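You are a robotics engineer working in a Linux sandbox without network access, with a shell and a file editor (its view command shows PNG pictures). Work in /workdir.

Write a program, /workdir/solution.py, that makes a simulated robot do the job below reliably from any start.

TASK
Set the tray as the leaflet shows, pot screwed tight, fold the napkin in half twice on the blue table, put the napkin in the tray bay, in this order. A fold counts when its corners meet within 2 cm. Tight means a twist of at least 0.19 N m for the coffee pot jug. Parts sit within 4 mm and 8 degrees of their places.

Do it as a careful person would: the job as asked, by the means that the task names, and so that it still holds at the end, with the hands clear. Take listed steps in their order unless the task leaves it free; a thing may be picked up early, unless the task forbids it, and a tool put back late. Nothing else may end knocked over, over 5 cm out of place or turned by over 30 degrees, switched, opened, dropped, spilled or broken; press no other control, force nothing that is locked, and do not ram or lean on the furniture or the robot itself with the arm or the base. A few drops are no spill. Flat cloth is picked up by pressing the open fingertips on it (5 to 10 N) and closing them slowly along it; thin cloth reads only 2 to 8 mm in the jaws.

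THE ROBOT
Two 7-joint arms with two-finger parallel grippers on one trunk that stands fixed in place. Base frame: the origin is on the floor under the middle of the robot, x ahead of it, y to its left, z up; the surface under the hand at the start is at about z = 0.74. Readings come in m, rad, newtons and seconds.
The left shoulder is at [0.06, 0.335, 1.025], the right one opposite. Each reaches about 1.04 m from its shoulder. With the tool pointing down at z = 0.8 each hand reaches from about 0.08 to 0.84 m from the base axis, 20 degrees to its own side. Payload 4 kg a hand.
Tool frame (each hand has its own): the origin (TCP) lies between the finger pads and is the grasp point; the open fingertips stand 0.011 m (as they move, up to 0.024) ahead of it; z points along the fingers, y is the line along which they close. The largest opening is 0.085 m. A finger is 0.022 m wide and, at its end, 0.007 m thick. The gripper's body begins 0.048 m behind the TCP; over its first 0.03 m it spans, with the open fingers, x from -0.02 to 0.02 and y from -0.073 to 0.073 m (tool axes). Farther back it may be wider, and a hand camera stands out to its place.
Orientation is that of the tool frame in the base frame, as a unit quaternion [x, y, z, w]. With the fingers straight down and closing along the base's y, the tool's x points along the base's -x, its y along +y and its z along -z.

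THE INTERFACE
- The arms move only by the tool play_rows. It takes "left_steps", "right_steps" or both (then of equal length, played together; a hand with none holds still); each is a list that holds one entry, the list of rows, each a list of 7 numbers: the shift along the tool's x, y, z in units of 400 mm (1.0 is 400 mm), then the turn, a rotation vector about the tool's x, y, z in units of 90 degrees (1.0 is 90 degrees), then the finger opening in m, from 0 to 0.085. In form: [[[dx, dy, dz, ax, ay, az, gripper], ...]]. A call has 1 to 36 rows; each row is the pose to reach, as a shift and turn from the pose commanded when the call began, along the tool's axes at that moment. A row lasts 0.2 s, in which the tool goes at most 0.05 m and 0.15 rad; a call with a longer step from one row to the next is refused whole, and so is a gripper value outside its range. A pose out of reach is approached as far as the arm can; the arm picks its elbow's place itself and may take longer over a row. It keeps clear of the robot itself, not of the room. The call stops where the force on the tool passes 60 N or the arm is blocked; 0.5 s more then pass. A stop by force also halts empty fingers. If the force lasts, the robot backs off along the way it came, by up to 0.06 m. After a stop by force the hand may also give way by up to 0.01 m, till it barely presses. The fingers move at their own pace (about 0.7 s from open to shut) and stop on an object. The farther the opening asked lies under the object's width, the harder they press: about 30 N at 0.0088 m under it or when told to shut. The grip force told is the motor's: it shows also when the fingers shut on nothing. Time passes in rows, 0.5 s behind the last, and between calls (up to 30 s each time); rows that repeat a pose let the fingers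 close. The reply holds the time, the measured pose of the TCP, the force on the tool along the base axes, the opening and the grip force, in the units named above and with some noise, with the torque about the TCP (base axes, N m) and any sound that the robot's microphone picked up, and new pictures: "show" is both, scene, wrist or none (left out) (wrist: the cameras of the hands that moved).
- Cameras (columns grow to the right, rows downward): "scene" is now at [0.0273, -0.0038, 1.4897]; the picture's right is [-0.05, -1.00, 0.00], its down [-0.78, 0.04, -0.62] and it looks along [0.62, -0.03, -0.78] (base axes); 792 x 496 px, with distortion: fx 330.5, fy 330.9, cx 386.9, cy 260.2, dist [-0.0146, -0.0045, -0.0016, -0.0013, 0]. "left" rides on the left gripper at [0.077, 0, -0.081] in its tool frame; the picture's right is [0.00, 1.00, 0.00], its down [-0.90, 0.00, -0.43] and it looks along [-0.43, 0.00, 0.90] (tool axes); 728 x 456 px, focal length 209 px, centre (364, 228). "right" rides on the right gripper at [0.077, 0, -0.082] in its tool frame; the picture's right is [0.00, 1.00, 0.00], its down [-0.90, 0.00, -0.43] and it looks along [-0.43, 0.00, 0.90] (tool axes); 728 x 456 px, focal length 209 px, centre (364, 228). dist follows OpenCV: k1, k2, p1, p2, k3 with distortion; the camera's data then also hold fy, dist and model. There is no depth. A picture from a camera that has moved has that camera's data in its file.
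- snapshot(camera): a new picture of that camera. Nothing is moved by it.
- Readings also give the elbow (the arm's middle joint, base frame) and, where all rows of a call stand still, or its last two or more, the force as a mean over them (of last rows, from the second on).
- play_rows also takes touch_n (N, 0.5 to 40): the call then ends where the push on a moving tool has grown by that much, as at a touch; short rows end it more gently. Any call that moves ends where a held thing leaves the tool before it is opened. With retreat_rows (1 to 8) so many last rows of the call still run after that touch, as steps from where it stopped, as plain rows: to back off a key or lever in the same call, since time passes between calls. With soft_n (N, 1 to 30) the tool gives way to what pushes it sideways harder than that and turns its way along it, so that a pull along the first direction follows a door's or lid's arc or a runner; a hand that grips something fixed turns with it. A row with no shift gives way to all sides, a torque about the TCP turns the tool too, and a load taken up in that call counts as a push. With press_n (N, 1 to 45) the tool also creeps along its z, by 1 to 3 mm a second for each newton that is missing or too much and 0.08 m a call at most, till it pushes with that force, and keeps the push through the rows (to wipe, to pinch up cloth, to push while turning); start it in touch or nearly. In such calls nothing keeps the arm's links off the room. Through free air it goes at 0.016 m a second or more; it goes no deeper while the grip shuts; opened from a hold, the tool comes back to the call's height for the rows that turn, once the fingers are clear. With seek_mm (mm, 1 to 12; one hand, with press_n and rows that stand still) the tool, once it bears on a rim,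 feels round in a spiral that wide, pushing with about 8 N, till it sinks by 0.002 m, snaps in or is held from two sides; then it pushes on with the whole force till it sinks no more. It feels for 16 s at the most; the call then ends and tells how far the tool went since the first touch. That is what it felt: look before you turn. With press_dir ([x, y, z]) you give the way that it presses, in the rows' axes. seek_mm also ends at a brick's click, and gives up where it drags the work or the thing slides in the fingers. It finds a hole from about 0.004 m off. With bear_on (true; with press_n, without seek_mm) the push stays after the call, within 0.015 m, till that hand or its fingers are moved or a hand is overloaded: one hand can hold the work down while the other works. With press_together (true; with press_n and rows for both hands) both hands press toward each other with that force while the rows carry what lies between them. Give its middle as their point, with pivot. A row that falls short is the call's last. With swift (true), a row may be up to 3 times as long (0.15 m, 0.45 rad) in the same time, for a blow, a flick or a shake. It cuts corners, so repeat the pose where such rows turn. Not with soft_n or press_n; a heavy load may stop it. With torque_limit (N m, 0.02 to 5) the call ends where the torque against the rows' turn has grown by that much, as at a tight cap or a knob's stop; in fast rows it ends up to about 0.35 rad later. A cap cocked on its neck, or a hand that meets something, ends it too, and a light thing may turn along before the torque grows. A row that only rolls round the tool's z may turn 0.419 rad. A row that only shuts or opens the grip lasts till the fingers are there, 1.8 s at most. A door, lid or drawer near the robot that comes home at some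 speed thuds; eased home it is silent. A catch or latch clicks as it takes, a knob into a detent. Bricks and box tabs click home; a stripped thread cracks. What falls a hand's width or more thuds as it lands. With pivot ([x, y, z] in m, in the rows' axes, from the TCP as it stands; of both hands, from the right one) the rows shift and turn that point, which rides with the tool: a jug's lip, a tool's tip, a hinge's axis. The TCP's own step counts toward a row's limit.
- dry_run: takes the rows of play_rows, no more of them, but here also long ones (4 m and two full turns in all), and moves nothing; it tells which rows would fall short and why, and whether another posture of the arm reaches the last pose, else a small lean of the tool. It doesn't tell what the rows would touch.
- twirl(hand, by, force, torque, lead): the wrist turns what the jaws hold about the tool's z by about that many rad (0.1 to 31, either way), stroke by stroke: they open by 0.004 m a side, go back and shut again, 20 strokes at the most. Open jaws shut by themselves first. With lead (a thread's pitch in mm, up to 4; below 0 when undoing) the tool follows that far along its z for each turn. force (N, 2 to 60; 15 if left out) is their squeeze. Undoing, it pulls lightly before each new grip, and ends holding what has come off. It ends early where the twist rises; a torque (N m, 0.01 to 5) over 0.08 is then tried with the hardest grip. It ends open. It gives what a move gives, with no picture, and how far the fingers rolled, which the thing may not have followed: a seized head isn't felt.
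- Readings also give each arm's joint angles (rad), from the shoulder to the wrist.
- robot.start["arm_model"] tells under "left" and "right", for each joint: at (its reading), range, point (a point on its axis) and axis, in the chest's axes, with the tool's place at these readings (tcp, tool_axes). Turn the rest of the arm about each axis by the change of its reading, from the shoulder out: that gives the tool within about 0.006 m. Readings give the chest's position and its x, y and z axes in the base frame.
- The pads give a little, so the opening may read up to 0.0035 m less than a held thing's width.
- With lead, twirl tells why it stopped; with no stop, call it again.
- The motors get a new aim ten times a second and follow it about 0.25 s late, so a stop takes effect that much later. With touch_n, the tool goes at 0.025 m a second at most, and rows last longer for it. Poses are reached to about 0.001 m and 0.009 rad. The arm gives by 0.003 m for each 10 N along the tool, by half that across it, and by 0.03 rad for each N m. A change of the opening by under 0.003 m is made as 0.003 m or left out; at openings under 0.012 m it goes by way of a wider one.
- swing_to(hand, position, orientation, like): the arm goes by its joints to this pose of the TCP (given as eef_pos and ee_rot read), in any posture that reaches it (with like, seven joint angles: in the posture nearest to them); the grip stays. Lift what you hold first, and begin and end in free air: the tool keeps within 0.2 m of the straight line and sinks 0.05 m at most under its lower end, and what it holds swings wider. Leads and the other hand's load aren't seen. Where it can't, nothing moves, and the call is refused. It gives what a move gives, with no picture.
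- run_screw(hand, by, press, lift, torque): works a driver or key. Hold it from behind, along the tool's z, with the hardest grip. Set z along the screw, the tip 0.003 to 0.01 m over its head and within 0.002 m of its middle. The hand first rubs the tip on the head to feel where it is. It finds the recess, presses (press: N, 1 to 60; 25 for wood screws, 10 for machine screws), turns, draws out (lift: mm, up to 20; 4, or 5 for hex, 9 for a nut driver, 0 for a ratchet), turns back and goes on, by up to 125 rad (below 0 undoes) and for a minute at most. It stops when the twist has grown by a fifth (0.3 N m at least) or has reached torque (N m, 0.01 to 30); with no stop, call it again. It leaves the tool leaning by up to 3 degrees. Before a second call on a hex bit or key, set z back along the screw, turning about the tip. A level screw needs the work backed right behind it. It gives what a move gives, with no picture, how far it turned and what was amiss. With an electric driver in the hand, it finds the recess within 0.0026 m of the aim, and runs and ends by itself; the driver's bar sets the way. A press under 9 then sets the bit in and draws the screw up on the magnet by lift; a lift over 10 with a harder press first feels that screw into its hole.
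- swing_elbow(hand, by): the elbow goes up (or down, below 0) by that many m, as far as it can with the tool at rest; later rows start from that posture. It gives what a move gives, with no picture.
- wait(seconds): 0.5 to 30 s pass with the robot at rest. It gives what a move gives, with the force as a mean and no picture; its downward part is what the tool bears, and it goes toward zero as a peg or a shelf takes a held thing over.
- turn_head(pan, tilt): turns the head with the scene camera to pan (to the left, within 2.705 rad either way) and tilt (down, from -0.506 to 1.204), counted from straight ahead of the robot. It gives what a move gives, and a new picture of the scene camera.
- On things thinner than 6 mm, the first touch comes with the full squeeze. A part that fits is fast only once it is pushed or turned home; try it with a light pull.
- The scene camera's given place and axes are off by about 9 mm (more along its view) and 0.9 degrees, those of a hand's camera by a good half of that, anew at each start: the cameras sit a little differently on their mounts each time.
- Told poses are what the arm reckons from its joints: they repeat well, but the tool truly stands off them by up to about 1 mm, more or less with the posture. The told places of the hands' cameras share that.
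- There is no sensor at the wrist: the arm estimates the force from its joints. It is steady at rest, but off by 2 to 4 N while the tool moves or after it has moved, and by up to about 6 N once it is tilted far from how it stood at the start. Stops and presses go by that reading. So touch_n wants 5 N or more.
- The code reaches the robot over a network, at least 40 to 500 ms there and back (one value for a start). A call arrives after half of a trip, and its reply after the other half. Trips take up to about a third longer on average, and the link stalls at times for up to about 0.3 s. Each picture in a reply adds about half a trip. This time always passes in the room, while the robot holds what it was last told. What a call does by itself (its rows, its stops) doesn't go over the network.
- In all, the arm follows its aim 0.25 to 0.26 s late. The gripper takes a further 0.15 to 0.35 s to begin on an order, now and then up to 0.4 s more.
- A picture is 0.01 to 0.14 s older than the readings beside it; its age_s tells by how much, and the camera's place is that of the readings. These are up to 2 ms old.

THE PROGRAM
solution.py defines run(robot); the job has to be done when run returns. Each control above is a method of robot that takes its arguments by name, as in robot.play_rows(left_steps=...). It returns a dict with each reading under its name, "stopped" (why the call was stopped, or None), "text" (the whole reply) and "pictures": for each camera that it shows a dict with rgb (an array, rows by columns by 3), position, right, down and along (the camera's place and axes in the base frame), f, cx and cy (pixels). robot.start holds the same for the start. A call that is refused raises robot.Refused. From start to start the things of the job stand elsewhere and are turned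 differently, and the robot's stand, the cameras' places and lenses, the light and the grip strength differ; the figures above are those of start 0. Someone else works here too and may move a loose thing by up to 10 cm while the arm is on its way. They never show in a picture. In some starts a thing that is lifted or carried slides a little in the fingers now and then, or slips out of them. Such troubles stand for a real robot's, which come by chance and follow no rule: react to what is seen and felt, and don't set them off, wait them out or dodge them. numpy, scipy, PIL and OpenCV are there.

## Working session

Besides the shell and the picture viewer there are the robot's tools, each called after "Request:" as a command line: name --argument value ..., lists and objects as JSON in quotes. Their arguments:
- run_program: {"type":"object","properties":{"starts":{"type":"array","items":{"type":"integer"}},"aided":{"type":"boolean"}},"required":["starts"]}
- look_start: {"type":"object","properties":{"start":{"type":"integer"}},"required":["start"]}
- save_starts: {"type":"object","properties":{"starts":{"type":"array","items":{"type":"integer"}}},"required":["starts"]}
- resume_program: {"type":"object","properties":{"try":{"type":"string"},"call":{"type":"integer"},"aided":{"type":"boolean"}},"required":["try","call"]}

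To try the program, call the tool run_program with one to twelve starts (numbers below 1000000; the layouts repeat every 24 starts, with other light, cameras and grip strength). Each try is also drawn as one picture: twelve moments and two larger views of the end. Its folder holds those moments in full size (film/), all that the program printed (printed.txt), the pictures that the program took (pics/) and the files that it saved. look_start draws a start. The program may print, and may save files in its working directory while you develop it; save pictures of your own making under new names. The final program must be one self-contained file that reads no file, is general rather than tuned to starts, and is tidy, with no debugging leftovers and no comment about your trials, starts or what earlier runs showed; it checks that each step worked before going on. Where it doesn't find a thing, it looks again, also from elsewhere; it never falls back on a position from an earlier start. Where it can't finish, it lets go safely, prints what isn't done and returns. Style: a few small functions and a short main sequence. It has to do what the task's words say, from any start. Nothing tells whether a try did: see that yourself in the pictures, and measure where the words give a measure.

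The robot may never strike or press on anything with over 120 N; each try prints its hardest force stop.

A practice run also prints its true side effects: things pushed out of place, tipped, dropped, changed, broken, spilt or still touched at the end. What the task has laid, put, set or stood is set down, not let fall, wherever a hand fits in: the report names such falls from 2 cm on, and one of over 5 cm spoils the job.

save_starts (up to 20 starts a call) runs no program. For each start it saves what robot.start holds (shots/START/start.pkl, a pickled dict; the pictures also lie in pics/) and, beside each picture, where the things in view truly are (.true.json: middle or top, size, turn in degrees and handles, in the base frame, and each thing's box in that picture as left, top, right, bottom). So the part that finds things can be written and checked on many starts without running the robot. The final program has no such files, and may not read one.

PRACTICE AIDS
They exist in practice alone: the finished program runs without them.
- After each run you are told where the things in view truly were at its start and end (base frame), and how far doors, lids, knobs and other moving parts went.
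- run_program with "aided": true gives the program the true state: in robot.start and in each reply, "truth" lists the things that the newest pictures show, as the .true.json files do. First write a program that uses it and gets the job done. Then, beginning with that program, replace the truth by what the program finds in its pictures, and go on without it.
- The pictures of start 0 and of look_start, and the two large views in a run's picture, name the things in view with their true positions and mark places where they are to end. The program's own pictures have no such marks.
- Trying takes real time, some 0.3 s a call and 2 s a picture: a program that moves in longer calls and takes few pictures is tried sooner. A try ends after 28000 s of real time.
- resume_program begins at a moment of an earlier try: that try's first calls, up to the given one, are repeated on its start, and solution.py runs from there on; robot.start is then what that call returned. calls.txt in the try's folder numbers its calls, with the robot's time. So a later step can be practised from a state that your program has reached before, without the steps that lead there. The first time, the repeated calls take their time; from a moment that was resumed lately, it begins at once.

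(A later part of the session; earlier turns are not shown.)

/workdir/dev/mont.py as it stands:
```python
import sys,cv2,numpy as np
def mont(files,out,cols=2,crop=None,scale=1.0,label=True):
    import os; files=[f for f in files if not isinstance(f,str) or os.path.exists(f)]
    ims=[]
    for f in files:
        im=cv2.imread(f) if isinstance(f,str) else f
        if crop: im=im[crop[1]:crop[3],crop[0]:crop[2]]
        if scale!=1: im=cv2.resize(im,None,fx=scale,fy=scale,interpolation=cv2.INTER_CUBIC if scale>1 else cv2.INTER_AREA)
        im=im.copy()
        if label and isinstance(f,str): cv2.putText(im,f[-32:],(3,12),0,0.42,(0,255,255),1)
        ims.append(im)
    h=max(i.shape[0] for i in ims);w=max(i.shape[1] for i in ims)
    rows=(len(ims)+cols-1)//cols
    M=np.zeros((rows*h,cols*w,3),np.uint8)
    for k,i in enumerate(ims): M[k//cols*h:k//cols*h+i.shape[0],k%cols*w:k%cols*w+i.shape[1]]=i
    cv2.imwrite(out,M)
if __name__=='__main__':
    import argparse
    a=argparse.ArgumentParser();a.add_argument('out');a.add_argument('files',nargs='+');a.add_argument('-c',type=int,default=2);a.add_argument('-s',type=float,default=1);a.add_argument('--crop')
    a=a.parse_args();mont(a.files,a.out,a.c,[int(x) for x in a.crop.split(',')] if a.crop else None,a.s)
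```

```bash
cd /workdir && for d in runs/045_start*; do echo == $d; grep -v -E "pinch|pat |strip|flipped" $d/log.txt | sed -e 's/ F \[.*//' -e 's/sides\[.*//' | awk '/scoop/{printf "%s %s ", $2,$3; next} {print}' | cut -c1-170 | uniq -f1; done; rm -f v/m.png; python dev/mont.py v/m.png $(ls runs/045_start187/pics/*.png | tail -3 | head -2) $(ls runs/045_start211/pics/*.png | tail -3 | head -2)  -c 2 -s 1.5 --crop 130,20,600,330
```

```text
== runs/045_start139
scoop 0.0187 scooped [1.9] 82 square S=12 x[1 -2 -4 5] y[1 6 -3 -3] z[-5 -1 3 5] over[19] seen-mean[-4 -2] 
89 square S=13 x[1 -2 -3 6] y[2 6 -3 -4] z[-5 -2 -4 3] over[19] seen-mean[-3 -1] 
scoop 0.0265 scooped [3.2] 127 bay S=13 x[4 -2 -4 4] y[4 3 -7 -1] z[7 8 8 10] over[-192] seen-mean[-3 -6] 
136 bay S=13 x[4 -2 -4 4] y[4 3 -7 -1] z[7 8 8 10] over[-192] seen-mean[-3 -6] 
== runs/045_start147
scoop 0.0176 scooped [2] 91 square S=14 x[2 -2 -6 5] y[-1 2 5 -5] z[-6 -2 2 3] over[22] seen-mean[6 -2] 
101 square S=18 x[2 -2 -6 6] y[0 3 6 -8] z[-6 -2 -2 2] over[22] seen-mean[6 -5] 
scoop 0.0189 scooped [3.3] 140 bay S=13 x[4 -3 -7 4] y[4 2 1 -7] z[7 8 9 11] over[-189] seen-mean[6 -7] 
150 bay S=13 x[4 -3 -7 4] y[4 1 1 -7] z[7 8 8 11] over[-189] seen-mean[6 -7] 
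== runs/045_start149
scoop 0.0176 scooped [2.1] 76 square S=14 x[-2 -4 -1 6] y[1 4 -6 -1] z[-6 -3 -3 6] over[18] seen-mean[0 0] 
84 square S=14 x[-2 -4 -1 6] y[1 4 -6 -1] z[-7 -5 -4 5] over[18] seen-mean[-2 2] 
scoop 0.0253 scooped [3.6] 122 bay S=13 x[1 -3 -3 4] y[4 3 -9 0] z[7 8 7 12] over[-194] seen-mean[1 -6] 
130 bay S=13 x[1 -3 -3 4] y[4 3 -9 0] z[7 8 7 12] over[-194] seen-mean[-2 -3] 
== runs/045_start163
scoop 0.0182 scooped [2.3] 71 square S=20 x[0 -5 0 5] y[1 6 -4 -1] z[-5 -2 15 14] over[17] seen-mean[-3 -6] 
78 square S=18 x[0 -5 0 5] y[1 6 -5 -3] z[-5 -2 11 10] over[17] seen-mean[-5 -6] 
scoop 0.0271 scooped [3.2] 112 bay S=15 x[5 -6 -4 3] y[4 4 -9 1] z[7 8 8 12] over[-194] seen-mean[-1 -5] 
119 bay S=15 x[5 -6 -4 3] y[4 4 -9 1] z[7 8 8 12] over[-194] seen-mean[-1 -7] 
== runs/045_start173
scoop 0.0182 scooped [2] 81 square S=11 x[1 -1 -5 4] y[1 6 -6 0] z[-6 -2 -3 2] over[18] seen-mean[-4 2] 
88 square S=13 x[1 -1 -5 4] y[1 6 -6 0] z[-6 -4 -5 3] over[18] seen-mean[-4 2] 
scoop 0.0272 scooped [3.2] 124 bay S=16 x[5 -1 -7 2] y[3 4 -9 1] z[7 7 7 11] over[-193] seen-mean[-1 -7] 
132 bay S=16 x[5 -1 -7 2] y[3 4 -9 1] z[7 7 7 11] over[-193] seen-mean[-1 -7] 
== runs/045_start187
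scoop 0.0192 scooped [2.1] 77 square S=20 x[-1 -6 3 4] y[4 8 -10 -2] z[-6 -1 -5 5] over[16] seen-mean[6 -6] 
86 square S=20 x[-1 -6 3 4] y[4 9 -10 -2] z[-6 -1 -4 5] over[16] seen-mean[5 -7] 
scoop 0.0108 scooped [2.1] scoop 0.0158 scooped [2.4] scoop 0.0208 scooped [3.9] 145 bay S=27 x[11 1 3 -15] y[8 5 -15 4] z[10 8 11 19] over[-180] seen-mean[-20 4] 
154 bay S=34 x[19 -1 -3 -15] y[3 10 -18 5] z[7 7 7 12] over[-178] seen-mean[-5 -16] 
== runs/045_start197
scoop 0.0187 scooped [2.2] 89 square S=17 x[-1 -3 -4 7] y[-1 4 1 -5] z[-6 0 0 9] over[21] seen-mean[2 -4] 
97 square S=15 x[-2 -3 -3 7] y[2 7 -5 -4] z[-7 -2 -7 5] over[20] seen-mean[-2 -1] 
scoop 0.027 scooped [3.6] 135 bay S=17 x[0 -4 -3 7] y[4 7 -10 -1] z[7 7 7 11] over[-190] seen-mean[1 -9] 
143 bay S=17 x[0 -4 -3 7] y[4 6 -11 -1] z[7 8 7 11] over[-190] seen-mean[1 -8] 
== runs/045_start211
scoop 0.0171 scooped [1.9] 82 square S=11 x[0 -4 -1 4] y[2 4 -5 0] z[-6 -3 -4 4] over[17] seen-mean[1 -1] 
89 square S=12 x[0 -4 -1 4] y[2 4 -6 0] z[-6 -4 -3 4] over[17] seen-mean[1 -2] 
scoop 0.0193 scooped [3] 124 bay S=19 x[6 -4 -5 1] y[7 2 -9 2] z[7 7 7 12] over[-194] seen-mean[0 -6] 
132 bay S=19 x[7 -3 -4 1] y[7 2 -9 2] z[7 7 7 12] over[-193] seen-mean[0 -5] 
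```

View /workdir/v/m.png

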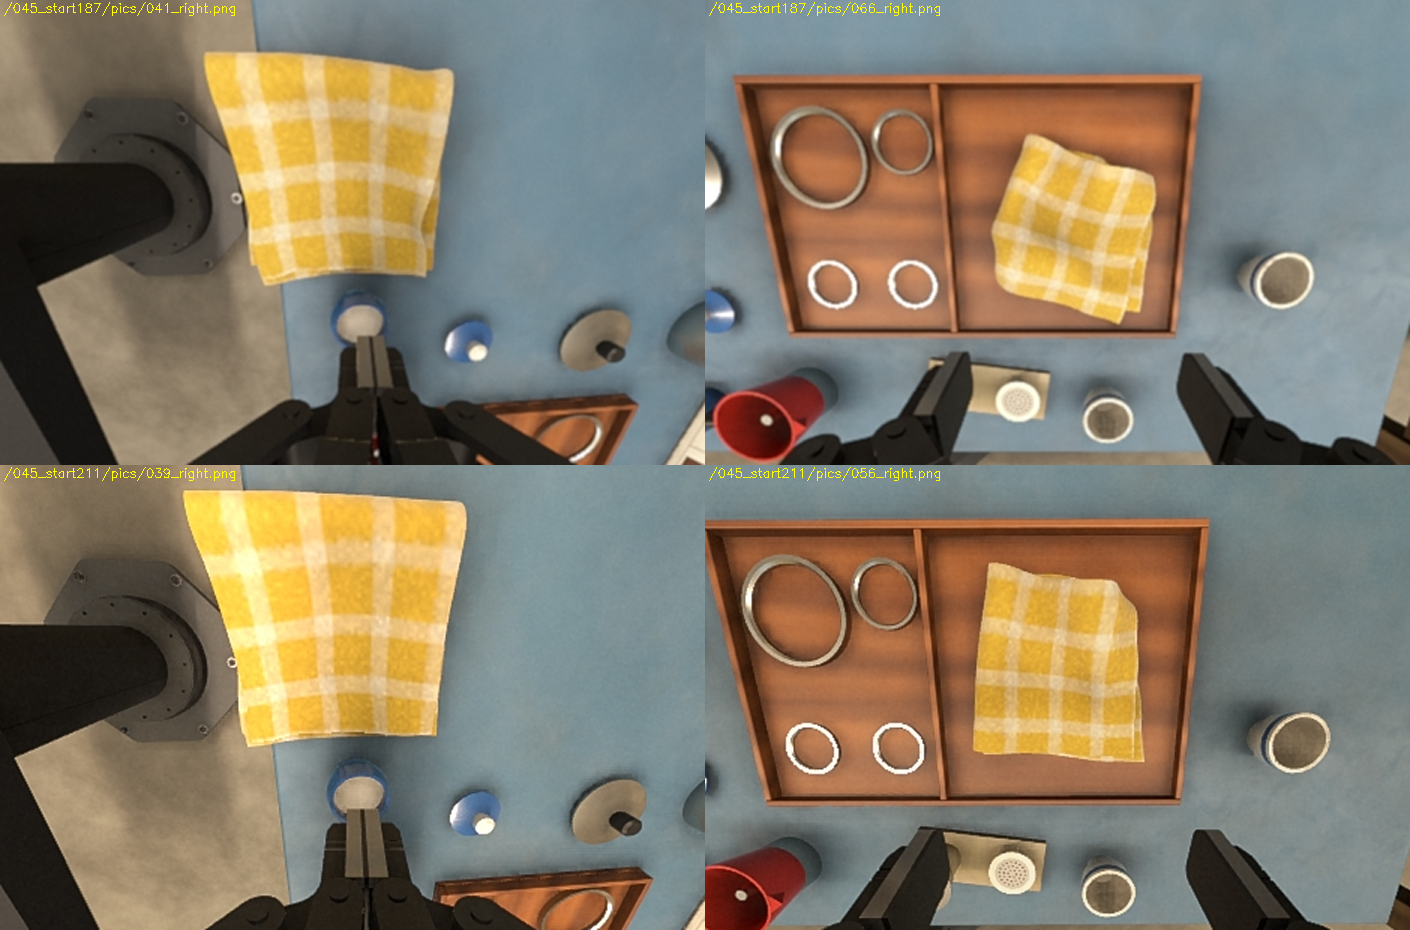

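```bash
cd /workdir
for d in runs/041_start*; do echo == $d; grep -E "stroke|ERR find jug|down jug|off jug" $d/log.txt | awk '/stroke/ {if ($0 ~ /rise -?0\.000/ || $0 ~ /rise 0$/ || $0 ~ /rise -0$/) {n++; next}} {print}' | sed -e 's/tray \[[^]]*\] handle/handle/' -e 's/tilt 0//' | cut -c1-130 | tail -9; done
```

```text
== runs/041_start100
240 stroke 0 0.7413 -1.67 w 0.0711 F [1.9 -0.2 2.4] T [-0.27 0.1 -0.03] 0.01 rise 0.0012
256 stroke 0 1.476 -2.405 w 0.0724 F [0.8 0.6 4.2] T [-0.21 0.07 -0.03] -0.08 rise 0.0013
271     ERR find jug [0.7 1.7 1.9]  0 true-tray [50.7 137.3 57.5] handle 142 -112
285 stroke 0 0.2038 -0.8447 w 0.0717 F [-2.8 -4.7 16] T [-0.31 0.04 0.36] 0.23 rise -0.023
288     ERR find jug [0.2 -1.8 1.3]  0 true-tray [51.5 139.3 57.5] handle -161 -161
304 stroke 0 1.23 -0.8292 w 0.0696 F [-7 -3.2 16.5] T [-0.03 -0.06 0.6] 0.48 rise -0.0231
310     ERR find jug [-1.4 -0.2 -0.5]  0 true-tray [51.3 139.3 57.5] handle 159 158
335 stroke 0 1.478 -1.34 w 0.0728 F [1.8 -0.9 3.8] T [-0.07 -0.03 0.2] 0.13 rise 0.0012
337     ERR find jug [-2.3 -0.5 -0.5]  0 true-tray [52 138.5 57.5] handle 3 3
== runs/041_start101
138     ERR find jug [1.2 -0.9 0]  0 true-tray [-208.3 234.2 -5.5] handle 101 100
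157 down jug high 0.0001 F [-0.7 0.7 -0.8] True
159     ERR find jug [0.7 -0 -0.6]  0 true-tray [52 138.3 62.5] handle 60 60
159 off jug [-0.3 0.3 -0.1]
208 stroke 0 1.398 -2.406 w 0.0721 F [-0.5 0.2 2.5] T [-0.21 -0.14 0.06] -0.12 rise 0.001
237     ERR find jug [-0 -0.1 -0.4]  0 true-tray [53.4 138.1 57.5] handle 80 81
251 stroke 0 1.398 -0.824 w 0.0711 F [-7.9 -0.7 19.1] T [0.02 -0.11 0.71] 0.53 rise -0.0236
256     ERR find jug [1.4 -0.3 -0.5]  0 true-tray [52.1 138.8 57.5] handle 38 38
266     ERR find jug [1 0.1 -0.5]  0 true-tray [52 138.2 57.5] handle -1 -1
== runs/041_start96
179     ERR find jug [0.7 0 0.6]  0 true-tray [52.7 138.5 62.5] handle 70 71
179 off jug [1.1 -0.2 1.1]
274 stroke 0.25 1.154 -1.703 w 0.0728 F [0.4 1.5 1.7] T [-0.41 -0.23 -0.12] 0.02 rise 0.001
286 stroke 0.25 0.8765 -1.415 w 0.0716 F [-1.3 0.4 3.9] T [-0.36 -0.15 0.11] 0.06 rise 0.0011
300 stroke 0.25 1.154 -0.1206 w 0.0728 F [-0.7 2.4 2.7] T [-0.2 -0.2 0.1] 0.2 rise 0.0018
302     ERR find jug [0.6 1.1 0.4]  0 true-tray [52.5 139 57.5] handle 93 93
315 stroke 0.25 1.156 -0.8265 w 0.0716 F [-1.7 -2.7 18.4] T [-0.17 -0.18 0.55] 0.64 rise -0.0224
321     ERR find jug [-0.2 -0.3 -0.5]  0 true-tray [51.7 139.2 57.5] handle 51 51
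333     ERR find jug [-0.1 -0.3 -0.5]  0 true-tray [52 137.8 57.5] handle 2 1
== runs/041_start97
157     ERR find jug [1.1 0.3 -0.4]  0 true-tray [52.1 138 62.5] handle -6 -6
157 off jug [0.7 0.1 0.1]
182 stroke 0.05 1.525 -2.405 w 0.0719 F [0 -1.2 4.8] T [0.16 0.06 -0.11] -0.03 rise 0.0011
197 stroke 0.05 1.525 -2.401 w 0.0728 F [-0.4 0.4 3.7] T [-0.15 0.1 -0.06] 0.01 rise 0.0014
226 stroke 0.05 1.525 -2.401 w 0.0719 F [0.7 -0.7 5.4] T [0.02 0.32 0.03] -0.01 rise 0.0013
242     ERR find jug [0.4 -0.5 0.3]  0 true-tray [52.3 138.6 57.5] handle 15 14
257 stroke 0.05 1.133 -0.8335 w 0.0699 F [-7.6 -3.2 18.1] T [0.07 0.18 0.42] 0.46 rise -0.0237
262     ERR find jug [0.3 -0.5 -0.5]  0 true-tray [52.2 138.7 57.5] handle -28 -28
272     ERR find jug [-0.7 -1 -0.5]  0 true-tray [54 138 57.5] handle 0 0
== runs/041_start98
131     ERR find jug [-0.1 0.6 0]  0 true-tray [-188.9 215.2 -5.5] handle -155 -155
150 down jug high -0.0001 F [-0.8 -0.7 1] True
152     ERR find jug [-0.3 0.6 -1.3]  0 true-tray [52 137.9 62.5] handle -175 -175
152 off jug [-0.4 -0.2 -0.8]
234     ERR find jug [0.8 0.2 0.6]  0 true-tray [51.9 137.5 57.5] handle -119 -153
249 stroke 0 1.619 -0.8418 w 0.0717 F [-6.3 -3.9 17.3] T [0.42 0.15 0.41] 0.45 rise -0.0228
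254     ERR find jug [0.3 1.6 -0.5]  0 true-tray [52.6 139.1 57.5] handle 163 163
280     ERR find jug [0.5 0.8 -0.5]  0 true-tray [52.1 138.8 57.5] handle 6 7
== runs/041_start99grep: runs/041_start99/log.txt: No such file or directory
```

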